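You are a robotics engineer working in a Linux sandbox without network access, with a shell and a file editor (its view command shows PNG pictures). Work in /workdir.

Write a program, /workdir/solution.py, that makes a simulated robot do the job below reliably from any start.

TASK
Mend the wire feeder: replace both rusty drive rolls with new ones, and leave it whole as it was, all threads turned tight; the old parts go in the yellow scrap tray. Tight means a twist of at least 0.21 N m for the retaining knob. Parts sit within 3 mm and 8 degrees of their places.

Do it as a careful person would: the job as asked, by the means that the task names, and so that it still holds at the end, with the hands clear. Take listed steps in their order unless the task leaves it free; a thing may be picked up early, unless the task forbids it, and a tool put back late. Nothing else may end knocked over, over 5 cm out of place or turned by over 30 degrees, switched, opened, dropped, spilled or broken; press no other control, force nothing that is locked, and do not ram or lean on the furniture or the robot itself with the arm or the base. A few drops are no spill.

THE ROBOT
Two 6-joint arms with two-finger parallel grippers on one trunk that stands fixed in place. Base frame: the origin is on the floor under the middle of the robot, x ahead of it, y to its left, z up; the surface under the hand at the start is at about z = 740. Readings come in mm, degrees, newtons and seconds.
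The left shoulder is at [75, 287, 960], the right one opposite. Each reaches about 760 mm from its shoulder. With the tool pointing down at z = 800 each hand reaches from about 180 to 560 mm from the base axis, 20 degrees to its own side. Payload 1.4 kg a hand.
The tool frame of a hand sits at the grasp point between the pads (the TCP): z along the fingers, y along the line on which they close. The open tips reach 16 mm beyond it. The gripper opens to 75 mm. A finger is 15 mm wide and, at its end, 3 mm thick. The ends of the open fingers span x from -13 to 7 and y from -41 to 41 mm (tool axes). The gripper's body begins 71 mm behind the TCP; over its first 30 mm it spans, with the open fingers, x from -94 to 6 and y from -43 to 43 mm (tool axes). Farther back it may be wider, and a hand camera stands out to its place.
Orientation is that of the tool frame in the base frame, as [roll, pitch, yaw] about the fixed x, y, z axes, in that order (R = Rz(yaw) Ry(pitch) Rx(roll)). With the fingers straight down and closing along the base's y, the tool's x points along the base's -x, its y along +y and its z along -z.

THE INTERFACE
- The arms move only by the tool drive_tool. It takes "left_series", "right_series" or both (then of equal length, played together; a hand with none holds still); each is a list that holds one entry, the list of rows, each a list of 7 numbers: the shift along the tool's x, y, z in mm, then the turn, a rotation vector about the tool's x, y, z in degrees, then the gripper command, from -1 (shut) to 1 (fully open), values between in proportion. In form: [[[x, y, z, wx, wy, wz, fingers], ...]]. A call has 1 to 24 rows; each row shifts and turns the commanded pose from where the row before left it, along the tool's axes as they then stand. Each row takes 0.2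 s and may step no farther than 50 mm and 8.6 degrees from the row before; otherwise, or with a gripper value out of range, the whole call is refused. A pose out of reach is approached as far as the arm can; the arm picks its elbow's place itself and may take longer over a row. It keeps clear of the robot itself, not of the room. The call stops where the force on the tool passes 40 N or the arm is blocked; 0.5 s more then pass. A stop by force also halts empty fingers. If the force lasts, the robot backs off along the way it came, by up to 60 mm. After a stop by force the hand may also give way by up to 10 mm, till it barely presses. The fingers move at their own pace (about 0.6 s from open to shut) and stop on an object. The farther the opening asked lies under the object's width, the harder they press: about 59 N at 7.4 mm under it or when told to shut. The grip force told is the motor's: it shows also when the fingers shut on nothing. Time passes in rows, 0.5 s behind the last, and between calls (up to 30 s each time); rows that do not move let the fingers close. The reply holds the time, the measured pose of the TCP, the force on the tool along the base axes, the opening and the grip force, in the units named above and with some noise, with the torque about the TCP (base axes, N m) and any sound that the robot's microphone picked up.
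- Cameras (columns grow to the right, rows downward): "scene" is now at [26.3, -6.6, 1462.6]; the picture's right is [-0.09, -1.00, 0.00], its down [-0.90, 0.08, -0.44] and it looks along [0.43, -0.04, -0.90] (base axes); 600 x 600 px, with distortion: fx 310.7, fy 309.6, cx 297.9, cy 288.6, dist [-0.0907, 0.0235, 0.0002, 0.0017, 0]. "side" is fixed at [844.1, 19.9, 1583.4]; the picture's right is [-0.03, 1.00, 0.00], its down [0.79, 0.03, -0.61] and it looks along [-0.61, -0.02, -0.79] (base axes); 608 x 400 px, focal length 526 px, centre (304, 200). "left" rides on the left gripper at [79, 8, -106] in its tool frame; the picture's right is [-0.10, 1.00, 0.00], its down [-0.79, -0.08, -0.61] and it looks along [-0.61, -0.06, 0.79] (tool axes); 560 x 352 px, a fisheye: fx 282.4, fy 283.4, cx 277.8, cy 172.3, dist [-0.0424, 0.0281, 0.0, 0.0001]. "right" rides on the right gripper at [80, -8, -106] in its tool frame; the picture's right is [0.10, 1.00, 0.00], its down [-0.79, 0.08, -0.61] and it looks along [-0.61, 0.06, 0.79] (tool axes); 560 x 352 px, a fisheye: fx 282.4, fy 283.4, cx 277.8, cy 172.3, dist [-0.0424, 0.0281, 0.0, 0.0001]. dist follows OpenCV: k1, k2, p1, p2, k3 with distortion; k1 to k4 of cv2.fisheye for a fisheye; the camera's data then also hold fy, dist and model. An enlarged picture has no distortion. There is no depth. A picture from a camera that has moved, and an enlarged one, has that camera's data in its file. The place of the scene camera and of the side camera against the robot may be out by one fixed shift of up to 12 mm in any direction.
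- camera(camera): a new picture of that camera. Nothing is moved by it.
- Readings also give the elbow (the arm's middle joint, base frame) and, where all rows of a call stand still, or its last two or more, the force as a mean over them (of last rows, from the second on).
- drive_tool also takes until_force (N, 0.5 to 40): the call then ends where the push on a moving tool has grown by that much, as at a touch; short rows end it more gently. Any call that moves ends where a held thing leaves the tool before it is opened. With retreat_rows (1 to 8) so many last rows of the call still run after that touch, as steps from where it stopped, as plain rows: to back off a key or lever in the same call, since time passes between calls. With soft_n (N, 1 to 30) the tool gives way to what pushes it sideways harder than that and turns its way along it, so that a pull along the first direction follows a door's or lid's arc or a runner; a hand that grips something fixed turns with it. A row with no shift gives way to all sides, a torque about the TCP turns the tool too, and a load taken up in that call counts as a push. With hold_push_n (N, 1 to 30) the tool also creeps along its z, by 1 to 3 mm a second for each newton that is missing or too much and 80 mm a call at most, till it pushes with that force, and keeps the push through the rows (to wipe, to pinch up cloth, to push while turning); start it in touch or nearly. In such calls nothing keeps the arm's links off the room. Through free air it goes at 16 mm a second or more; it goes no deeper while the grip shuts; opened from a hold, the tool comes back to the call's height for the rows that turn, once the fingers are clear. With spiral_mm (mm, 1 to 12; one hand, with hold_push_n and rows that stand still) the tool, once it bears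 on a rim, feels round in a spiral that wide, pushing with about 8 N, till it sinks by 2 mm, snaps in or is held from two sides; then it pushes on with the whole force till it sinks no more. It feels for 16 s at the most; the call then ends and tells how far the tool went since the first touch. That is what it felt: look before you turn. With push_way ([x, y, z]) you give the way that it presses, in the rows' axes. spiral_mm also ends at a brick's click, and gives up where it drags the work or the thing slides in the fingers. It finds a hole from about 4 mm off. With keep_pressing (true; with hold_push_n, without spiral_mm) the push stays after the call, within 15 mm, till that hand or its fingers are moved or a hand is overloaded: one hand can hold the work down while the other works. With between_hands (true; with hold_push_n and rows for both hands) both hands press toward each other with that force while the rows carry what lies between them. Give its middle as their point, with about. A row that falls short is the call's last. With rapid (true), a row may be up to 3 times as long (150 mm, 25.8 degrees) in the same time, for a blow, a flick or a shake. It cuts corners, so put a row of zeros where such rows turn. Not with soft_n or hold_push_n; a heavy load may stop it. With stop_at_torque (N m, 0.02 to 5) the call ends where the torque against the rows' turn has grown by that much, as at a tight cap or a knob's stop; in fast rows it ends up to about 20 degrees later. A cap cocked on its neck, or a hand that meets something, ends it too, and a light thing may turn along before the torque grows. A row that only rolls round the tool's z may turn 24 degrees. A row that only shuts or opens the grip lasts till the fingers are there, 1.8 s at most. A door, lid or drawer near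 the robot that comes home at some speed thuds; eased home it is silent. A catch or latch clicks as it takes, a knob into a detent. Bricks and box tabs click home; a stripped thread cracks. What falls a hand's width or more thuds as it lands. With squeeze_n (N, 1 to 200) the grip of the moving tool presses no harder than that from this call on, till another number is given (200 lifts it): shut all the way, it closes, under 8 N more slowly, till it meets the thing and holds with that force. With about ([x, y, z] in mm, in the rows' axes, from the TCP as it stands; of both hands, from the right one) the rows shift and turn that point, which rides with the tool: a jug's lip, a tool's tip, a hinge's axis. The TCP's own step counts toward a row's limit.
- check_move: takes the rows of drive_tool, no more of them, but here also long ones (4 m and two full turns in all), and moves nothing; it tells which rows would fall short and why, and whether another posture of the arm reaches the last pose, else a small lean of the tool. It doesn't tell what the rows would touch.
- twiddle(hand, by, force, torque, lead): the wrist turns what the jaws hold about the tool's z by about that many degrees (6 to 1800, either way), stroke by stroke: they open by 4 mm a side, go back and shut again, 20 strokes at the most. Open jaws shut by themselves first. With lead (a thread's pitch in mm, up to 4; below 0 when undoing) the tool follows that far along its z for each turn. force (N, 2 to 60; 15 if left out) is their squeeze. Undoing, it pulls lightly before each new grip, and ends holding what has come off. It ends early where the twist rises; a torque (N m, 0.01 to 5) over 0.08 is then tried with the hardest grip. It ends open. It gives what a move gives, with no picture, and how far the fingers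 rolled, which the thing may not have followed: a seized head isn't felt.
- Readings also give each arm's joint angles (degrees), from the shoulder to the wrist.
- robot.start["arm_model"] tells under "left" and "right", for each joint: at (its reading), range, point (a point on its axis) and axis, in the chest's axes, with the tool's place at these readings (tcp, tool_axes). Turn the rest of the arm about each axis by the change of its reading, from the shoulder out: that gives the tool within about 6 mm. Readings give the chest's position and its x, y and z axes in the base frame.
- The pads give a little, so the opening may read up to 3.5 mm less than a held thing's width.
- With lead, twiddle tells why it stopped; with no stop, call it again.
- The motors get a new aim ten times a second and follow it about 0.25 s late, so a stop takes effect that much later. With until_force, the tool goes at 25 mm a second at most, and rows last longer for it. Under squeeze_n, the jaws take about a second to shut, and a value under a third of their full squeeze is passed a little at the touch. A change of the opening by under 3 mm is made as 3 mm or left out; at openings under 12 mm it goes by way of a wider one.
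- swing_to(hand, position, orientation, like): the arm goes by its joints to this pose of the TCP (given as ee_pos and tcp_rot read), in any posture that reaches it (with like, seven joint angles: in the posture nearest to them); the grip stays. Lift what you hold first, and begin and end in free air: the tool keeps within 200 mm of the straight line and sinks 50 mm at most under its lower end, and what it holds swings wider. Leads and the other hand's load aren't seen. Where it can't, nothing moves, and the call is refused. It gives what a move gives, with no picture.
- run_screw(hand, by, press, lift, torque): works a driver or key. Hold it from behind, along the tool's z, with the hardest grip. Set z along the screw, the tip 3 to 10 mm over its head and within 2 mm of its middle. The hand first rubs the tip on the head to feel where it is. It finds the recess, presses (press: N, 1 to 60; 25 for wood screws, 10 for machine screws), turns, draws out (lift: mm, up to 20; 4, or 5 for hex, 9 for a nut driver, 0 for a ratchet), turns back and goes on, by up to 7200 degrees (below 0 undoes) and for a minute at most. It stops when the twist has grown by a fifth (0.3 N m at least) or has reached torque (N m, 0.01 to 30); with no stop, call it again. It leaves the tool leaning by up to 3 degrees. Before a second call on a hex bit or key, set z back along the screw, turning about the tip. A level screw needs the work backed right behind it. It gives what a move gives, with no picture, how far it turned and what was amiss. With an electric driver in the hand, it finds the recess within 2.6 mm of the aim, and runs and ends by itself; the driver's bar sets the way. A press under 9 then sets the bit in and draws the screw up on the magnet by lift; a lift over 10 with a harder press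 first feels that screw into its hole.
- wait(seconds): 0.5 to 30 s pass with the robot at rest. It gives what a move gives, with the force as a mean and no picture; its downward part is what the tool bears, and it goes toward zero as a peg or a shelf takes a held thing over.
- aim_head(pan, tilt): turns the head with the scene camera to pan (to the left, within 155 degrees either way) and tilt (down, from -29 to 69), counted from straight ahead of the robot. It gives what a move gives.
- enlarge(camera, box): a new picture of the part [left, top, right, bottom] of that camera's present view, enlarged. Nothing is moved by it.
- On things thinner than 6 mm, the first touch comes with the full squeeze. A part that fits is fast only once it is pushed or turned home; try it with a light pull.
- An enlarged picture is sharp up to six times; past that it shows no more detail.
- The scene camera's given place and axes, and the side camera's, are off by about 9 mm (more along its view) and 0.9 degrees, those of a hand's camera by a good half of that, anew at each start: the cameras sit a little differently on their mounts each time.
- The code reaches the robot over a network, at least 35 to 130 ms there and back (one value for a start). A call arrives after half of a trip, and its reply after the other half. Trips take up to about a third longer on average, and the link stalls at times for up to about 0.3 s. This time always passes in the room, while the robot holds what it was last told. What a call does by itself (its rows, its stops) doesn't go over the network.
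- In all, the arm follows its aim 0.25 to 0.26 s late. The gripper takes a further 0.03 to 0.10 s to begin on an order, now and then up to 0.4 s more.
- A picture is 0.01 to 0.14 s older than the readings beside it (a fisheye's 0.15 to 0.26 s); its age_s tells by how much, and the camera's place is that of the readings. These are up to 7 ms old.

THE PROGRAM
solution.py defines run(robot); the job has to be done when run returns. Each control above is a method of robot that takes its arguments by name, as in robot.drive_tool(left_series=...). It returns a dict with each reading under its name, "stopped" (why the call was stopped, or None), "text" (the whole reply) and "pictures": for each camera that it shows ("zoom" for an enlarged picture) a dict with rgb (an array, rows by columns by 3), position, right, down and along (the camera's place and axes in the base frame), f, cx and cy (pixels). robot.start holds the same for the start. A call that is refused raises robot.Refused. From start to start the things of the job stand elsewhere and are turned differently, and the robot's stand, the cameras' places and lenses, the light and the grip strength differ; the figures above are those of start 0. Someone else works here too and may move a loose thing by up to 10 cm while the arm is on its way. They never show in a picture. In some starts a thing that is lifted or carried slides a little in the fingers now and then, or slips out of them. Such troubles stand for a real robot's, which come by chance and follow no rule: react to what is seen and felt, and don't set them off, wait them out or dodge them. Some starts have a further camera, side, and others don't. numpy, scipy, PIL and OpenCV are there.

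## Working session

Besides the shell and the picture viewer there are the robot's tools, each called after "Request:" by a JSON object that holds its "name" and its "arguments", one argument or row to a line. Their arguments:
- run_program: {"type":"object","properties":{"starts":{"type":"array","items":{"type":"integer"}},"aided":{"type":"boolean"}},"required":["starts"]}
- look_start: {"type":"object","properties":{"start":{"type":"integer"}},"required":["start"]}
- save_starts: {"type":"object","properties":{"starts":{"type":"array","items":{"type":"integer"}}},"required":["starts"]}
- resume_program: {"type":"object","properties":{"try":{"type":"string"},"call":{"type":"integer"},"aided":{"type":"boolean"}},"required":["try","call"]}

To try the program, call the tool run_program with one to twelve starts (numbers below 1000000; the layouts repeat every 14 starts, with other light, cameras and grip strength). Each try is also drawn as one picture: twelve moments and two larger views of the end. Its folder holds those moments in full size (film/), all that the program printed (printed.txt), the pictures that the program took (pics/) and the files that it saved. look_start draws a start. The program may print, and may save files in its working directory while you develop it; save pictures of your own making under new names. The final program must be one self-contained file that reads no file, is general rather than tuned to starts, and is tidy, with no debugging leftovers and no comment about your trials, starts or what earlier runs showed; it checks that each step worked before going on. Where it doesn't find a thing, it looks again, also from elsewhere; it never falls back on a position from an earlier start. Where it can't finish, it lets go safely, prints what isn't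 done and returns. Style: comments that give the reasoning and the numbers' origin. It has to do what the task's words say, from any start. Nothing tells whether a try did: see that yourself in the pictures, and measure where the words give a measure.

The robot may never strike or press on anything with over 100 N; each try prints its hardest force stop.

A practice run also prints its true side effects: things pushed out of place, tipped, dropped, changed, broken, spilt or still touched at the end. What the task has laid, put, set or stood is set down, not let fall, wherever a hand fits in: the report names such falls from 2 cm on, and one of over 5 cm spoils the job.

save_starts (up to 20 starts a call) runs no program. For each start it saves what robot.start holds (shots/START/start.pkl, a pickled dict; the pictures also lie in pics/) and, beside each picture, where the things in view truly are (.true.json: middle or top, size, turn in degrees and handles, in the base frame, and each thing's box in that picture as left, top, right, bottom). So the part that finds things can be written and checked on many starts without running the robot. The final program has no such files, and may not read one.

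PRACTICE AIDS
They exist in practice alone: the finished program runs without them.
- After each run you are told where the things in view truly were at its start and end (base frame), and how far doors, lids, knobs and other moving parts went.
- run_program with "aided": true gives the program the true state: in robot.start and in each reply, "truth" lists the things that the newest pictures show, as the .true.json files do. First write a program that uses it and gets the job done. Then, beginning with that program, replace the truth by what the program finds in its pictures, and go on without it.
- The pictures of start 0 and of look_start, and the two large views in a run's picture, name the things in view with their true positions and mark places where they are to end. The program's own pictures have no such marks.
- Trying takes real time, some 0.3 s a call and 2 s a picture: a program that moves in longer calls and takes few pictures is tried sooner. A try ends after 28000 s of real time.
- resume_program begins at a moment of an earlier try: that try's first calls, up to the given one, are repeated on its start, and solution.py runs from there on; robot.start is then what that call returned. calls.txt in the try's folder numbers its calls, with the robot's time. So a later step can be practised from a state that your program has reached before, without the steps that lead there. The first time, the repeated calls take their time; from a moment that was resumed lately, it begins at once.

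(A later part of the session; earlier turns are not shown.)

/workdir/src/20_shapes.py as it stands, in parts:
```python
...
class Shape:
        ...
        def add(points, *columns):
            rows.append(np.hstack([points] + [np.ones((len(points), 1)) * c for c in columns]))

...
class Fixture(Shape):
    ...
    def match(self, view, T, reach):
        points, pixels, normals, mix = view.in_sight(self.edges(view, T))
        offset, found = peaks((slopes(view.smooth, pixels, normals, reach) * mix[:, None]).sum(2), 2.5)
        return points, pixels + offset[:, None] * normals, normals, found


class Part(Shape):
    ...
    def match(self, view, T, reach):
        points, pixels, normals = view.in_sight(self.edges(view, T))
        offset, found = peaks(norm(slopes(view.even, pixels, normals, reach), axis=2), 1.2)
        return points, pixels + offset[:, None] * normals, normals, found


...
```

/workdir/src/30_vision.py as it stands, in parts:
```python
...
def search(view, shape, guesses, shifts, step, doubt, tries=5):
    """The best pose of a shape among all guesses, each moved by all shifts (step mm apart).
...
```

```bash
cd /workdir && cat > dev/t33.py <<'EOF'
"""For each survey: what was found that isn't at a usual place, against the truth (in the feeder's frame)."""
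import re,sys,glob
FE=[(395,0),(445,0),(495,0),(445,50),(495,100),(395,50),(445,100),(345,-50),(345,0),(345,100),(395,100),(445,-100),(445,0),(445,-100)]
for f in sorted(sum((glob.glob(f'/workdir/runs/{b}/log.txt') for b in sys.argv[1:]),[])):
    s=int(f.split('start')[1].split('/')[0]); F=FE[s%14]; print('##',f.split('/')[-2]); last=None; sv=None; lastT=set(); lastS=set(); seen=set()
    for l in open(f):
        if l.startswith('DROP') or 'STOP' in l: print(' ',l.strip())
        if 'RESCUE' in l or 'SETBACK' in l:
            t=re.sub(r"\['<.*|\[\d+ \d+s\]|__init__|!!!!! SETBACK",'',l.strip())
            if t!=last and 'dropped' not in t: print('   ',t[:150])
            last=t
        if ' survey ' in l: sv=l; n=l.split()[0]
        if l.startswith('TRUTH') and sv:
            T={f"{a.split()[0][:3]}({float(x)-F[0]:.0f},{float(y)-F[1]:.0f},{float(z)-740:.0f})t{t}" for a,x,y,z,t in re.findall(r'(drive roll|retaining knob|rusty drive roll) \[([-\d.]+), ([-\d.]+), ([-\d.]+)\] y\S+ t(\d+)',l)}
            S=[]
            for p in sv.split(' l',1)[1].split(' ',1)[1].split('; '):
                m=re.match(r'(\w+).*?\[([^\]]*)\] h\S+ l([\d.]+)',p)
                S.append((m.group(1),[float(v) for v in m.group(2).split()],float(m.group(3))) if m else (p.split()[0],None,0))
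            TT=[(k,[float(v) for v in re.search(r'\((.*)\)',k).group(1).split(',')],int(k.split(')t')[1])) for k in T]
            odd=[k for k,p,t in TT if 8<t<172 or k[:3]=='ret' and t>8 or not any(q and max(abs(a-b) for a,b in zip(p,q))<4 and l<10 for _,q,l in S)]
            bad=[f'{k}{q and tuple(round(v) for v in q)}l{l:.0f}' for k,q,l in S if not q or l>0 or not any(max(abs(a-b) for a,b in zip(p,q))<4 for _,p,_ in TT)]
            key=(tuple(sorted(odd)),tuple(sorted(bad)))
            if (odd or bad) and key not in seen: print('  ',n,'true',*odd,'| found',*bad)
            seen.add(key); sv=None
EOF
python3 dev/t33.py '024_*' | cut -c1-220
```

```text
## 024_start70
   [9 true dri(-109,-4,6)t0 | found new(-115, -4, 12)l17
       RESCUE new roll left m2 [-115.    -3.9   11.7] h-168.3 l17.4 tool [-117.4   -4.1   22.5] yaw4 t5 end tilt -12
     Setback('the new roll is not where it was') 
   [35 true dri(-109,-4,6)t0 | found new(-114, -4, 12)l17
       RESCUE new roll left m2 [-114.3   -3.7   11.5] h-166.6 l16.6 tool [-116.8   -3.5   22.3] yaw-5 t5 end tilt -12
     Setback('the new roll is not where it was') 
   [43 true dri(-109,-4,6)t0 | found new(-114, -4, 11)l16
       RESCUE new roll left m2 [-113.8   -3.7   11.3] h-164.8 l16.1 tool [-116.3   -3.5   22.1] yaw-5 t5 end tilt -11
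     Setback('the new roll is not where it was') 
   [51 true dri(-109,-4,6)t0 | found new(-114, -4, 12)l18
       RESCUE new roll left m4 [-114.5   -3.9   11.8] h-171.7 l17.8 tool [-116.9   -4.    22.6] yaw3 t5 end tilt -13
     Setback('the new roll is not where it was') 
       RESCUE new roll left m2 [-114.    -3.8   11.5] h-164.5 l16.9 tool [-116.5   -3.6   22.4] yaw-3 t5 end tilt -12
     Setback('the new roll is not where it was') 
  DROP knob row 3 of 5
   [112 true dri(-109,-4,6)t0 ret(-33,72,70)t0 | found knob(-56, 82, 55)l115 new(-115, -4, 12)l18
     OutOfReach('no hand can get at the knob') 
   [115 true dri(-109,-4,6)t0 ret(-33,72,70)t0 | found knob(-56, 82, 55)l115 new(-114, -4, 12)l17
   [124 true dri(-109,-4,6)t0 ret(-33,72,70)t0 | found knob(-56, 82, 55)l115 new(-114, -4, 12)l18
  DROP rusty roll row 3 of 18
   [193 true dri(-109,-4,6)t0 ret(-33,72,70)t0 rus(-9,-5,82)t35 | found rusty(-66, 75, 21)l65 knob(-56, 82, 55)l115 new(-115, -4, 12)l18
     OutOfReach('no hand can get at the rusty roll') 
   [200 true dri(-109,-4,6)t0 ret(-33,72,70)t0 rus(-9,-5,82)t35 | found rusty(-69, 73, 21)l65 knob(-56, 82, 55)l115 new(-115, -4, 12)l18
   [207 true dri(-109,-4,6)t0 ret(-33,72,70)t0 rus(-9,-5,82)t35 | found rusty(-68, 78, 21)l65 knob(-56, 82, 55)l115 new(-114, -4, 12)l17
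   [214 true dri(-109,-4,6)t0 ret(-33,72,70)t0 rus(-9,-5,82)t35 | found rusty(-66, 78, 21)l65 knob(-56, 82, 55)l115 new(-115, -4, 12)l18
   [220 true dri(-109,-4,6)t0 ret(-33,72,70)t0 rus(-9,-5,82)t35 | found rusty(-66, -71, 21)l65 knob(-56, 82, 55)l115 new(-114, -4, 12)l18
   [227 true dri(-109,-4,6)t0 ret(-33,72,70)t0 rus(-9,-5,82)t35 | found rusty(-63, 80, 21)l65 knob(-56, 82, 55)l115 new(-115, -4, 12)l18
     Setback('no hand can bring the rusty roll to its place') 
   [234 true dri(-109,-4,6)t0 ret(-33,72,70)t0 rus(-9,-5,82)t35 | found rusty(-68, 68, 21)l65 knob(-56, 82, 55)l115 new(-114, -4, 11)l16
   [241 true dri(-109,-4,6)t0 ret(-33,72,70)t0 rus(-9,-5,82)t35 | found rusty(-68, 74, 21)l65 knob(-56, 82, 55)l115 new(-115, -4, 12)l18
   [248 true dri(-109,-4,6)t0 ret(-33,72,70)t0 rus(-9,-5,82)t35 | found rusty(-69, 78, 21)l65 knob(-56, 82, 55)l115 new(-115, -4, 12)l18
   [255 true dri(-109,-4,6)t0 ret(-33,72,70)t0 rus(-9,-5,82)t35 | found rusty(-65, 76, 21)l65 knob(-56, 82, 55)l115 new(-115, -4, 12)l18
  DROP new roll row 2 of 4
   [313 true dri(-109,-4,6)t0 ret(-33,72,70)t0 dri(0,37,83)t27 rus(-12,5,75)t8 | found knob(-56, 82, 55)l115 new(-115, -4, 12)l17 rusty(-65, 75, 21)l65 new(-47, -83, 51)l64
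     Setback('the roll does not go on') 
   [399 true ret(-33,72,70)t0 dri(0,35,81)t10 dri(-186,538,199)t12 rus(-11,0,72)t0 | found knob(-56, 82, 55)l115 newNonel0 rusty(-68, 75, 20)l65 new(-47, -83, 51)l64
   [474 true ret(-33,72,70)t0 dri(0,35,81)t10 dri(-186,540,198)t9 | found knob(-56, 82, 55)l115 newNonel0 new(-47, -83, 51)l64
     Setback('the left hand was stopped: stopped in row 15 (left hand): the held thing left the tool; the commanded pose is now the measured one') ['take_
     Setback('the new roll is not in the left hand') 
   [548 true ret(-33,72,70)t0 dri(0,35,81)t11 | found knob(-56, 82, 55)l115 new(-47, -83, 51)l64
     Setback('no hand can bring the new roll to its place') 
## 024_start71
  DROP knob row 14 of 18
   [111 true ret(-31,-67,70)t0 | found knob(138, -348, 19)l53
     OutOfReach('no hand can get at the knob') 
   [115 true ret(-31,-67,70)t0 | found knob(157, -348, 19)l126
       RESCUE knob right m4 [ 156.9 -348.    18.9] h-51.5 l126.2 tool [ 151.9 -348.4   25.9] yaw4 t15 end tilt 15
     OutOfReach('no hand can get at the knob') 
   [122 true ret(-31,-67,70)t0 | found knob(131, -367, 19)l61
   [126 true ret(-31,-67,70)t0 | found knob(141, -351, 19)l53
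   [130 true ret(-31,-67,70)t0 | found knob(147, -350, 19)l53
   [134 true ret(-31,-67,70)t0 | found knob(141, -347, 19)l49
  DROP rusty roll row 8 of 11
   [154 true rus(8,-301,148)t10 ret(-31,-67,70)t0 | found rusty(62, -289, 10)l0 knob(144, -351, 19)l53
     Setback('no hand can bring the rusty roll to its place') 
   [161 true rus(8,-301,148)t10 | found rusty(62, -289, 10)l0
  DROP knob row 8 of 10
   [220 true dri(-107,324,6)t0 ret(-33,72,70)t0 rus(8,-301,148)t10 | found rusty(62, -289, 10)l0 knob(146, -351, 19)l53 new(0, 34, 77)l0
   [311 true dri(-107,324,6)t0 ret(-33,72,70)t0 rus(8,-301,148)t10 ret(-31,-67,70)t0 | found rusty(62, -289, 10)l0 knob(147, -353, 19)l127 knob(0, 34, 95)l0 new(0, 34, 77)l0
   [317 true dri(-107,324,6)t0 ret(-33,72,70)t0 rus(8,-301,148)t10 ret(-31,-67,70)t0 | found rusty(62, -289, 10)l0 knob(-78, 78, 19)l63 knob(0, 34, 95)l0 new(0, 34, 77)l0
## 024_start72
  DROP knob row 9 of 12
   [158 true ret(-30,-67,70)t0 | found knob(5, -312, 18)l107
     OutOfReach('no hand can get at the knob') 
  DROP rusty roll row 3 of 15
   [212 true rus(8,-86,78)t124 | found rusty(26, -88, 51)l41
     OutOfReach('no hand can get at the rusty roll') 
     Setback('no hand can bring the rusty roll to its place') 
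  DROP new roll row 12 of 17
     Setback('the left hand was stopped: stopped in row 11 (left hand): the held thing left the tool; the commanded pose is now the measured one') 
## 024_start73
   [9 true dri(-102,-36,6)t0 | found new(-106, -37, 13)l24
       RESCUE new roll left m4 [-105.9  -36.6   13.4] h-147.6 l23.5 tool [-109.3  -36.4   23.9] yaw-3 t10 end tilt -14
     Setback('the new roll is not where it was') 
   [36 true dri(-102,-36,6)t0 | found new(-106, -36, 14)l23
       RESCUE new roll left m4 [-106.3  -36.4   13.5] h-150.4 l23.4 tool [-109.7  -36.7   24. ] yaw5 t10 end tilt -13
     Setback('the new roll is not where it was') 
       RESCUE new roll left m4 [-106.4  -36.6   13.4] h-148.0 l23.8 tool [-109.8  -36.4   24. ] yaw-2 t10 end tilt -14
     Setback('the new roll is not where it was') 
       RESCUE new roll left m4 [-106.3  -36.6   13.4] h-145.4 l23.6 tool [-109.7  -36.4   24. ] yaw-3 t10 end tilt -14
     Setback('the new roll is not where it was') 
   [60 true dri(-102,-36,6)t0 | found new(-106, -37, 14)l24
       RESCUE new roll left m4 [-106.1  -36.6   13.6] h-145.4 l24.4 tool [-109.5  -36.4   24.2] yaw-3 t10 end tilt -14
     Setback('the new roll is not where it was') 
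   [68 true dri(-102,-36,6)t0 | found new(-106, -37, 13)l23
  DROP rusty roll row 4 of 9
   [184 true rus(0,34,77)t0 dri(-102,-36,6)t0 | found rusty(-3, 34, 81)l0 new(-106, -37, 14)l24
     Setback('the new roll is not where it was') 
   [233 true rus(-84,-285,10)t0 dri(-102,-36,6)t0 | found rusty(-92, -279, 19)l29 new(-106, -36, 13)l23
  DROP new roll row 3 of 4
   [268 true dri(0,34,77)t0 rus(-84,-285,10)t0 dri(-102,-36,6)t0 | found rusty(-92, -280, 19)l29 new(-106, -37, 13)l24 new(-3, 34, 81)l34
  DROP knob row 3 of 20
   [347 true rus(-66,-341,10)t0 ret(205,513,14)t90 rus(-84,-285,10)t0 | found rusty(-92, -280, 19)l29 knob(209, 516, 15)l89 rusty(-73, -335, 20)l32
       RESCUE knob left m4 [208.7 515.9  15.1] h100.5 l89.4 tool [201.4 514.4  19.3] yaw12 t40 end tilt 40
   [368 true ret(-109,-9,14)t90 rus(-84,-285,10)t0 | found rusty(-92, -280, 19)l29 knob(-110, -9, 15)l89
       RESCUE knob right m4 [-110.1   -9.4   15.1] h45.5 l89.3 tool [-107.9  -11.4   23.1] yaw137 t0 end tilt 0
   [388 true ret(-120,0,14)t90 rus(-84,-285,10)t0 | found rusty(-92, -280, 19)l29 knob(-122, -1, 15)l90
       RESCUE knob right m4 [-121.8   -0.7   15. ] h-38.4 l90.2 tool [-126.5   -6.5   19.2] yaw51 t40 end tilt -35
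   [408 true ret(-120,-74,12)t0 rus(-84,-285,10)t0 | found rusty(-92, -280, 19)l28 knob(-100, -76, 17)l24
       RESCUE knob left m4 [-99.9 -76.   16.7] h-158.6 l23.5 tool [-104.9  -75.5   23.6] yaw-6 t15 end tilt -8
     Setback('the knob is not where it was') 
   [417 true rus(-66,-341,10)t0 ret(-120,-74,12)t0 rus(-84,-285,10)t0 | found rusty(-91, -280, 18)l27 knob(-100, -76, 17)l23 rusty(-73, -335, 20)l32
       RESCUE knob left m4 [-100.   -76.    16.7] h-158.5 l23.4 tool [-104.9  -75.5   23.6] yaw-6 t15 end tilt -8
     Setback('the knob is not where it was') 
   [426 true ret(-120,-74,12)t0 rus(-84,-285,10)t0 | found rusty(-91, -280, 19)l30 knob(-100, -76, 17)l24
  DROP knob row 2 of 7
   [460 true rus(-66,-341,10)t0 ret(1,29,103)t11 ret(-120,-74,12)t0 rus(-84,-285,10)t0 | found rusty(-92, -280, 19)l29 knob(-100, -76, 17)l23 rusty(-72, -335, 19)l31 knob(-8, -34, 63)l64
     Setback('no hand can bring the knob to its place') 
   [464 true ret(1,29,103)t11 ret(-120,-74,12)t0 rus(-84,-285,10)t0 | found rusty(-92, -280, 19)l29 knob(-100, -76, 17)l23 knob(-8, -34, 63)l64
   [472 true ret(1,29,103)t11 ret(-120,-74,12)t0 rus(-84,-285,10)t0 | found rusty(-91, -280, 19)l28 knob(-100, -76, 17)l24 knob(-8, -34, 63)l64
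     Setback('the knob is not where it was') 
   [481 true ret(1,29,103)t11 ret(-120,-74,12)t0 rus(-84,-285,10)t0 | found rusty(-92, -280, 19)l29 knob(-100, -76, 17)l24 knob(-8, -34, 63)l64
   [490 true ret(1,29,103)t11 ret(-120,-74,12)t0 rus(-84,-285,10)t0 | found rusty(-92, -280, 19)l28 knob(-100, -76, 17)l23 knob(-8, -34, 63)l64
   [499 true ret(1,29,103)t11 rus(-84,-285,10)t0 | found rusty(-92, -280, 19)l29 knob(-8, -34, 63)l64
   [592 true rus(-66,-341,10)t0 ret(1,29,103)t11 rus(-84,-285,10)t0 | found rusty(-92, -280, 19)l28 rusty(-72, -335, 19)l30 knob(-8, -34, 63)l64
```

```bash
cd /workdir/dev && cat > t34.py <<'EOF'
import pickle,glob,re,numpy as np
np.set_printoptions(precision=0,suppress=True)
for run,c in (('020_start49',None),('024_start72',262),('024_start70',539)):
    C=[]
    with open(f'/workdir/runs/{run}/calls.pkl','rb') as h:
        while True:
            try: n,kw,r=pickle.load(h)
            except Exception: break
            r.pop('pictures',None); C.append((n,kw,r))
    c=c or [i for i,x in enumerate(C) if x[2].get('stopped')][0]
    print(run,c)
    for i in range(c-3,c+4):
        n,kw,r=C[i]
        if n!='drive_tool': continue
        t=r['truth']; t=t['things'] if isinstance(t,dict) else t
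        print(' ',i,r['time'],[len(v[0]) for k,v in kw.items() if 'series' in k],r['left_ee_pos'],r['left_width'],r['left_grasp_force'],[(o['centre'],o['tilt']) for o in t if o['name']=='drive roll'],(r['stopped'] or '')[:20])
for f in sorted(glob.glob('/workdir/runs/02[03]_start*/log.txt')):
    L=re.findall(r'measure (\w+) load \[([^\]]*)\] carried \[[^\]]*\] h\S+ l([\d.]+)',open(f).read())
    print(f.split('/')[-2][4:],' '.join(f"{float(v.split()[0]):.0f},{float(v.split()[2]):.0f},{float(l):.0f}{'' if ok=='True' else '!'}" for ok,v,l in L))
EOF
python3 t34.py
```

```text
020_start49 195
  192 346.4 [1] [233.9, 115.5, 757.3] 50.8 0.2 [([239.0, 115.0, 746.0], 0), ([345.0, -16.0, 817.0], 0)] 
  193 347.6 [2] [233.7, 115.2, 757.4] 39.1 42.3 [([239.0, 115.0, 746.0], 0), ([345.0, -16.0, 817.0], 0)] 
  194 350.0 [9] [234.4, 115.3, 791.2] 39.1 42.9 [([239.0, 114.0, 780.0], 0), ([345.0, -16.0, 817.0], 0)] 
  195 351.4 [16] [235.0, 114.2, 885.5] 30.9 0.0 [([245.0, 116.0, 746.0], 0), ([345.0, -16.0, 817.0], 0)] stopped in row 5 (le
  196 352.4 [2] [235.2, 114.4, 885.2] 30.9 0.0 [([245.0, 116.0, 746.0], 0), ([345.0, -16.0, 817.0], 0)] 
  197 353.6 [2] [235.3, 114.5, 885.2] 50.8 0.0 [([245.0, 116.0, 746.0], 0), ([345.0, -16.0, 817.0], 0)] 
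  198 355.1 [5] [234.5, 115.5, 921.0] 50.8 0.0 [([245.0, 116.0, 746.0], 0), ([345.0, -16.0, 817.0], 0)] 
024_start72 262
  259 748.6 [1] [390.4, 276.2, 758.2] 51.2 0.0 [([524.0, 145.0, 746.0], 0), ([393.0, 276.0, 746.0], 0)] 
  260 750.4 [2] [391.3, 275.9, 758.2] 38.9 52.8 [([524.0, 145.0, 746.0], 0), ([394.0, 275.0, 746.0], 0)] 
  261 752.6 [8] [387.2, 275.9, 791.4] 38.9 52.6 [([524.0, 145.0, 746.0], 0), ([389.0, 275.0, 779.0], 1)] 
  262 755.4 [18] [461.3, 111.5, 887.8] 32.0 0.0 [([524.0, 145.0, 746.0], 0), ([437.0, 175.0, 746.0], 0)] stopped in row 11 (l
  263 756.6 [2] [461.5, 112.0, 887.6] 52.8 0.0 [([524.0, 145.0, 746.0], 0), ([437.0, 175.0, 746.0], 0)] 
  264 757.6 [2] [461.5, 112.0, 887.6] 52.8 0.1 [([524.0, 145.0, 746.0], 0), ([437.0, 175.0, 746.0], 0)] 
  265 759.2 [5] [460.8, 112.7, 919.8] 52.8 0.1 [([524.0, 145.0, 746.0], 0), ([437.0, 175.0, 746.0], 0)] 
024_start70 539
  536 1373.9 [4] [389.1, 22.4, 850.7] 38.8 58.4 [([395.0, 35.0, 821.0], 11), ([398.0, 36.0, 833.0], 11)] 
  537 1375.4 [4] [388.5, 21.9, 851.3] 38.8 58.1 [([395.0, 35.0, 821.0], 11), ([400.0, 38.0, 833.0], 11)] 
  538 1377.8 [9] [388.0, 23.4, 871.2] 38.8 58.1 [([395.0, 35.0, 821.0], 11), ([398.0, 38.0, 851.0], 11)] 
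  539 1381.3 [24] [299.2, 281.3, 925.6] 31.4 0.0 [([395.0, 35.0, 821.0], 11), ([328.0, 246.0, 746.0], 0)] stopped in row 15 (l
  540 1385.4 [17] [383.9, 18.5, 870.1] 31.4 0.1 [([395.0, 35.0, 821.0], 11), ([328.0, 246.0, 746.0], 0)] 
  541 1386.5 [2] [384.4, 19.0, 870.3] 31.4 0.0 [([395.0, 35.0, 821.0], 11), ([328.0, 246.0, 746.0], 0)] 
  542 1387.8 [2] [384.5, 19.1, 870.3] 51.3 0.1 [([395.0, 35.0, 821.0], 11), ([328.0, 246.0, 746.0], 0)] 
start44 0,11,1 -1,10,1 -0,14,2 -1,14,1 -2,13,1 -1,15,0
start46 -5,12,1 -3,14,0 -2,13,1 -1,14,1 -0,13,1 -0,11,2 -2,11,1 -3,11,1
start47 -4,14,0 -4,13,1 -2,13,0 -0,13,0 -2,12,1 -0,12,1 -2,12,2 -2,10,1
start48 -4,12,1 -4,12,1 -1,13,1 -0,13,1 -1,12,0 -2,12,0 -3,11,1
start49 -2,16,1 -4,14,0 -2,11,0 -2,12,0 -1,12,0 -2,12,1 -3,11,1 -2,9,1
start50 -2,13,0 -2,13,2 -2,12,0 -2,13,1 -1,12,2 -2,13,1 -2,12,2 -3,12,1
start52 -5,12,1 -2,12,0 -2,14,1 -2,12,0 -2,12,1 -3,11,0 -3,11,1 -2,12,1 -3,12,1
start53 -4,12,1 -3,12,1 -1,12,0 -2,13,0 -1,14,0 -2,13,0 -2,11,2 -2,11,1
start54 -3,12,1 -2,16,1 -2,13,1 -2,12,0 -1,11,1 -1,14,2 -2,12,1 -3,11,0
start55 -4,11,1 -3,12,1 -1,12,0 -1,12,0 -0,13,1 -2,12,0 -2,12,1 -2,12,1
start56 -3,17,1 -5,13,2 -4,12,0 -2,13,0 -2,12,2 -2,13,0 -2,11,1 -4,12,1
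start57 -4,12,1 -4,12,1 -1,12,0 -2,13,0 -2,12,1 -1,13,1 -2,10,4 -3,12,1
start58 -1,13,0 0,14,0 0,14,1 -0,13,0 -1,12,1 -0,14,1 -1,12,2 -2,13,1
start59 -4,13,1 -4,11,0 -0,12,1 -2,14,2 -0,12,0 -1,12,1 -2,12,2 -2,12,0
start60 -5,12,1 0,12,0 -1,13,1 1,14,1 -3,12,0 0,12,0 -1,12,1 -2,12,1
start61 -3,12,1 -3,12,1 -2,13,0 -2,13,0 -0,13,1 -2,13,0 -2,12,2 -3,12,1
start62 -3,13,0 -2,12,1 -1,13,0 -0,14,1 -1,13,0 -2,12,1 -4,12,3 -2,12,1
start63 -4,12,0 -2,13,1 -2,12,0 -2,12,0 0,14,1 -3,13,1 -1,11,0 -2,11,1 -2,11,0
start64 -3,13,0 -3,12,0 -2,12,0 -3,12,0 -2,13,2 -2,13,1 -2,11,1 -2,12,1
start65 -2,12,0 -4,12,0 -3,12,0 -2,12,0 -1,13,1 -2,12,1 -3,12,1 -3,12,0 -3,12,0 -3,14,0
```

```bash
cd /workdir && wc -l src/* /tmp/src_v1/* && cat src/10_geometry.py src/20_shapes.py
```

```text
   125 src/10_geometry.py
   190 src/20_shapes.py
   232 src/30_vision.py
    88 src/35_table.py
   253 src/40_arm.py
   137 src/45_hand.py
   284 src/50_bench.py
   408 src/60_job.py
   119 /tmp/src_v1/10_geometry.py
   180 /tmp/src_v1/20_shapes.py
   208 /tmp/src_v1/30_vision.py
    93 /tmp/src_v1/35_table.py
   253 /tmp/src_v1/40_arm.py
   136 /tmp/src_v1/45_hand.py
   200 /tmp/src_v1/50_bench.py
   361 /tmp/src_v1/60_job.py
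  3267 total
from collections import Counter
from contextlib import suppress
from functools import partial
from itertools import product

import cv2
import numpy as np

inv = np.linalg.inv
norm = np.linalg.norm
UP = np.array([0.0, 0, 1])


class Setback(Exception):
    """A step didn't work out; the job takes stock and goes on from what it then sees."""


class OutOfReach(Setback):
    """No grasp serves both where a thing is and where it is to go."""


# ---------------------------------------------------------------- geometry
# Poses are 4 x 4 matrices; lengths are in mm and angles in degrees.

def rot(vector):
    return cv2.Rodrigues(np.radians(np.asarray(vector, float)))[0]


def rotvec(R):
    return np.degrees(cv2.Rodrigues(np.ascontiguousarray(R))[0].ravel())


def pose(R=np.eye(3), p=(0, 0, 0)):
    T = np.eye(4)
    T[:3, :3], T[:3, 3] = R, p
    return T


def shift(x=0.0, y=0.0, z=0.0):
    return pose(p=(x, y, z))


def spin(angle):
    return pose(rot((0, 0, angle)))


def tipped(way, angle):
    """An orientation whose z axis leans by angle toward the heading way."""
    return spin(way) @ pose(rot((0, angle, 0)))


def squared(axes, origin):
    """The pose with these three axes, whose figures come rounded."""
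    U, _, Vt = np.linalg.svd(np.array(axes, float).T)
    return pose(U @ Vt, origin)


def apply(T, points):
    return np.asarray(points, float) @ T[:3, :3].T + T[:3, 3]


def gap(A, B):
    """The shift and the turn, in base axes, that take pose A to pose B."""
    return np.r_[B[:3, 3] - A[:3, 3], rotvec(B[:3, :3] @ A[:3, :3].T)]


def nudged(T, step):
    """The inverse of gap: T, shifted and turned about its own origin."""
    return pose(rot(step[3:]) @ T[:3, :3], T[:3, 3] + step[:3])


def wrap(angle, period=360.0):
    return (angle + period / 2) % period - period / 2


def heading(T):
    return np.degrees(np.arctan2(T[1, 0], T[0, 0]))


def lean(T):
    """The angle between a pose's z axis and the vertical."""
    return np.degrees(np.arccos(np.clip(T[2, 2], -1, 1)))


def upright(T):
    return shift(*T[:3, 3]) @ spin(heading(T))


def line(A, B):
    """Poses at most 25 mm apart on the straight way from A to B."""
    step = gap(A, B)
    n = int(norm(step[:3]) / 25) + 1
    return [nudged(A, step * (i + 1) / n) for i in range(n)]


def aim(yaw, tilt):
    """A tool orientation. At (0, 0) the fingers point down and the hand's camera
    is on the robot's side; tilt swings the tips away from the camera's side
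    about the closing axis, so the pads stay upright."""
    return pose(rot((0, 0, yaw)) @ rot((0, -tilt, 0)) @ np.diag([-1.0, 1, -1]))


def circle(x, y, radius, n=48, phase=0.0):
    a = np.radians(phase) + np.arange(n) * 2 * np.pi / n
    return np.c_[x + radius * np.cos(a), y + radius * np.sin(a)]


def rect(x0, x1, y0, y1):
    y0, y1 = sorted((y0, y1))
    return np.array([[x0, y0], [x1, y0], [x1, y1], [x0, y1]], float)


def steps(span, step):
    """Values step apart from -span to span, with 0 among them."""
    return np.arange(-(span // step), span // step + 1) * float(step)


def lattice(x=(0,), y=(0,), z=(0,)):
    return np.stack(np.meshgrid(x, y, z, indexing='ij'), -1).reshape(-1, 3).astype(float)


def raised(outline, z):
    return np.c_[outline, np.full(len(outline), float(z))]


# ---------------------------------------------------------------- shapes

# What a surface looks like. PLAIN things only hide others.
DARK, RED, PLATE, STEEL, RUST, PLAIN = range(1, 7)


class Shape:
    """Prisms (outline, bottom, top, skin) along z, and points on their edges.

    Each point knows its edge's direction and the two faces that meet there, which
    tells from where it is seen. A clockwise outline is a hole.
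    """

    def __init__(self, prisms, spacing):
        self.prisms, rows = prisms, []

        def add(points, *columns):
            rows.append(np.hstack([points] + [np.ones((len(points), 1)) * c for c in columns]))

        for outline, bottom, top, skin in prisms:
            if skin in (RED, PLAIN):
                continue
            sides = np.roll(outline, -1, 0) - outline
            lengths = norm(sides, axis=1)
            along = raised(sides / lengths[:, None], 0)
            outward = np.cross(along, UP)
            counts = np.maximum(1, np.round(lengths / spacing)).astype(int)
            k = np.repeat(np.arange(len(outline)), counts)
            shares = np.concatenate([(np.arange(n) + 0.5) / n for n in counts])
            rim = outline[k] + sides[k] * shares[:, None]
            add(raised(rim, top), along[k], UP, outward[k], [skin, True])
            add(raised(rim, bottom), along[k], -UP, outward[k], [skin, True])
            for z in np.linspace(bottom, top, int((top - bottom) / spacing) + 1)[1:-1]:
                add(raised(outline, z), UP, np.roll(outward, 1, 0), outward, [skin, False])
        rows = np.vstack(rows)
        self.points, self.along, self.face, self.other = (rows[:, i:i + 3] for i in (0, 3, 6, 9))
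        self.skin, self.rim = rows[:, 12].astype(int), rows[:, 13] > 0

    def facing(self, eye):
        to_eye = eye - self.points
        return (to_eye * self.face).sum(1) > 0, (to_eye * self.other).sum(1) > 0


class Fixture(Shape):
    """A shape seen from above, known by its outlines and the colours on their two sides."""

    # For the skin inside and the skin outside: the mix of red, green and blue that rises outward.
    CONTRASTS = {(DARK, PLATE): (0, 1, 0), (PLATE, RED): (1, -1, 0), (STEEL, DARK): (0, -1, 0),
                 (RUST, PLATE): (-1, 1, 0), (RUST, DARK): (-1, 1, 0)}

    def edges(self, view, T):
        """The edge points that show at pose T, with their pixels, normals and colour mixes."""
        one, other = self.facing(inv(T)[:3, 3])
        k = np.flatnonzero(one != other)
        pixels, normals = view.across(T, self.points[k], self.along[k])
        outward = view.pixels(apply(T, self.points[k] + 0.1 * (self.face[k] + self.other[k]))) - pixels
        normals *= np.sign((outward * normals).sum(1))[:, None]
        probes = pixels + np.array([-1.5, 2, 3.5])[:, None, None] * normals
        inside, near, far = sample(view.paint(T, self.prisms), probes, cv2.INTER_NEAREST)
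        mix = np.zeros((len(k), 3))
        for (a, b), colour in self.CONTRASTS.items():
            mix[(self.skin[k] == a) & (inside == a) & (near == b) & (far == b)] = colour
        use = mix.any(1)
        return self.points[k[use]], pixels[use], normals[use], mix[use]

    def match(self, view, T, reach):
        points, pixels, normals, mix = view.in_sight(self.edges(view, T))
        offset, found = peaks((slopes(view.smooth, pixels, normals, reach) * mix[:, None]).sum(2), 2.5)
        return points, pixels + offset[:, None] * normals, normals, found


class Part(Shape):
    """A loose part, about round, with its bore as the last prism. It is known by all
    its edges, whatever their colour: steel mirrors the room, and anything may lie behind.

    period is the turn after which it looks the same. The pads hold it at the yaw flats,
    where the opening reads width; the tool's point pad is then on its axis, and the
    finger tips reach down to tips.
    """

    def __init__(self, name, prisms, period, flats, width, pad, tips):
        super().__init__(prisms, 1.2)
        self.name, self.period, self.flats = name, period, flats
        self.width, self.pad, self.tips = width, np.array(pad, float), tips
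        self.radius, self.half = norm(self.points[:, :2], axis=1).max(), self.points[:, 2].max()
        self.hull = np.vstack([raised(circle(0, 0, self.radius, 16), z) for z in (-self.half, self.half)])

    def grasp(self, yaw, tilt):
        """The tool's pose, in the part's axes, that holds it upright."""
        T = aim(yaw, tilt) @ shift(*-self.pad)
        return shift(z=self.tips - apply(T, FINGER_EDGE)[:, 2].min()) @ T

    def postures(self):
        """The orientations that it may have after a fall, in families that lean alike.
        A roll is the same either way up."""
        for angle in np.arange(0, 91 if self.flats is None else 181, 22.5):
            if angle % 180:
                yield [tipped(way, angle) @ spin(turn) for way in range(0, 360, 15) for turn in (0, self.period / 2)]
            else:
                yield [tipped(turn, angle) for turn in steps(self.period / 2, 7.5)]

    def edges(self, view, T):
        eye = inv(T)[:3, 3]
        one, other = self.facing(eye)
        k = np.flatnonzero(self.rim & (one | other))
        # An edge is hidden if its line of sight runs through the part.
        rays = eye - self.points[k]
        rays /= norm(rays, axis=1)[:, None]
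        probes = self.points[k] + np.array([0, 1, 2, 4, 7, 11, 16])[:, None, None] * rays
        radius, z = norm(probes[..., :2], axis=2), probes[..., 2]
        solid = np.any([(z > bottom) & (z < top) & (radius < norm(outline, axis=1).min() - 0.3)
                        for outline, bottom, top, _ in self.prisms[:-1]], axis=0)
        k = k[~(solid & (radius > norm(self.prisms[-1][0][0]))).any(0)]
        return (self.points[k], *view.across(T, self.points[k], self.along[k]))

    def match(self, view, T, reach):
        points, pixels, normals = view.in_sight(self.edges(view, T))
        offset, found = peaks(norm(slopes(view.even, pixels, normals, reach), axis=2), 1.2)
        return points, pixels + offset[:, None] * normals, normals, found


# ---------------------------------------------------------------- dimensions
# All were fitted to close-up pictures from many sides, to about 0.2 mm. Places are in
# the feeder's frame: the origin is on the table, midway under the two shafts; x runs
# from the feeder's front to its back, y to the left.

TABLE_Z = 740.0                 # in the robot's base frame, as the task gives it
SHAFT_Y = 34.0
PLATE_TOP, HEX_TOP, STUD_TOP = 58.0, 82.3, 92.0
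ROLL_SEAT, KNOB_SEAT = 77.0, 95.0       # the heights of the parts' middles when fitted
PITCH = 1.25                    # M8, right-handed; the knob is off after 6 turns
TRAY_SIZE, TRAY_FLOOR, TRAY_RIM = (150.0, 130.0), 4.0, 30.0
LEAFLET_TOP = 265.0
BODY_OUTLINE = rect(-61, 102, -122, 122)
PLATE_POINTS = lattice(np.linspace(-45, 75, 9), np.linspace(-75, 75, 9), [PLATE_TOP])


def cog(x, y, teeth, root, tip, phase):
    """A gear's outline. A tooth takes 0.72 of the pitch at its foot and 0.26 at its crest."""
    a = np.radians(phase + (np.arange(teeth)[:, None] + [-.36, -.13, .13, .36]).ravel() * 360 / teeth)
    return np.c_[x, y] + np.tile([root, tip, tip, root], teeth)[:, None] * np.c_[np.cos(a), np.sin(a)]


def feeder_prisms():
    """The feeder without rolls and knobs."""
    prisms = [(BODY_OUTLINE, 0, 52, RED),
              (rect(-53.1, 94.4, -104.9, 104.9), 56.5, 57, PLATE),      # plate, as its rounded edge shows
              (rect(-6, 46, -154, -122), 0, 50, PLAIN),                 # torch socket
              (rect(-46, -20, -146, 146), 0, 6, PLAIN),                 # feet
              (cog(-21, 0, 16, 15.1, 17.95, 2.8), 58.9, 66.1, DARK)]    # pinion
    for y, half in ((0, 3.75), (90, 6.75), (-90, 6.75)):                # wire guides and their tubes
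        prisms += [(rect(14.85, 26.2, y - half, y + half), 58.4, 80.7, DARK),
                   (rect(18, 23, y - half - 7, y + half + 7), 74, 79.7, PLAIN)]
    for side in (1, -1):
        y = side * SHAFT_Y
        lever = apply(shift(48.9, side * 88) @ spin(side * -52), raised(rect(-10, 47, -8, 8), 0))[:, :2]
        prisms += [(cog(0, y, 22, 21.55, 24.4, 10.2), 58.9, 66.1, DARK),
                   (circle(0, y, 14, 24), 66.1, 71, STEEL),             # the roll's seat
                   (circle(0, y, 10.2, 6, 30), 71, HEX_TOP, PLAIN),
                   (circle(0, y, 4.3, 8), HEX_TOP, STUD_TOP, PLAIN),
                   (lever, 58, 70.2, PLATE),                            # the idler's lever, pivot and roll
                   (circle(48.9, side * 88, 5, 12), 70.2, 72.4, DARK),
                   (circle(77.5, side * 51.3, 16.5, 16), 60, 82, PLAIN)]
    return prisms


def knob_outline():
    a = np.arange(64) * np.pi / 32
    return (13.95 + np.cos(8 * a))[:, None] * np.c_[np.cos(a), np.sin(a)]


# The outline of a finger as its hand's camera sees it, in tool axes, with y counted
# outward from the pad: down the slanting back, across the tip and up the front.
FINGER_EDGE = np.array([[-47.4, 2, -31.5], [-17.6, 0, 1.3], [-5.1, 0, 15.4], [5, 0, 15.3],
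                        [5.9, 2.6, 16], [6, 7.5, -12.1], [5.9, 20.7, -43.5]])

# Its sections: z, x from and to, and the thickness.
FINGER = np.array([[16, -5, 6, 3], [-13, -32, 6, 8.5], [-44, -62, 6, 21], [-57, -94, 7, 28]])

# The bore is 0.4 mm wider all round than the shaft, and turns 5 degrees either way on it.
ROLL = Part('roll', [(circle(0, 0, 19.37), -4.5, 6, STEEL), (circle(0, 0, 20), 2.8, 5.4, STEEL),
                     (circle(0, 0, 20), -1.15, 1.15, STEEL), (circle(0, 0, 20), -5.4, -2.8, STEEL),
                     (circle(0, 0, 10.66, 6, 30)[::-1], -6, 6, STEEL)],
            period=60, flats=None, width=39.2, pad=(-1.5, 0, 11), tips=-5)
# Each pad bears on two of the eight lobes, so the knob can't rock in the grip.
KNOB = Part('knob', [(knob_outline(), -3.7, 11.7, DARK), (circle(0, 0, 12.45, 32), -12, -1, STEEL),
                     (circle(0, 0, 4.45, 24)[::-1], -12, 11.7, DARK)],
            period=45, flats=22.5, width=27, pad=(-3, 0, 8), tips=-5)
```

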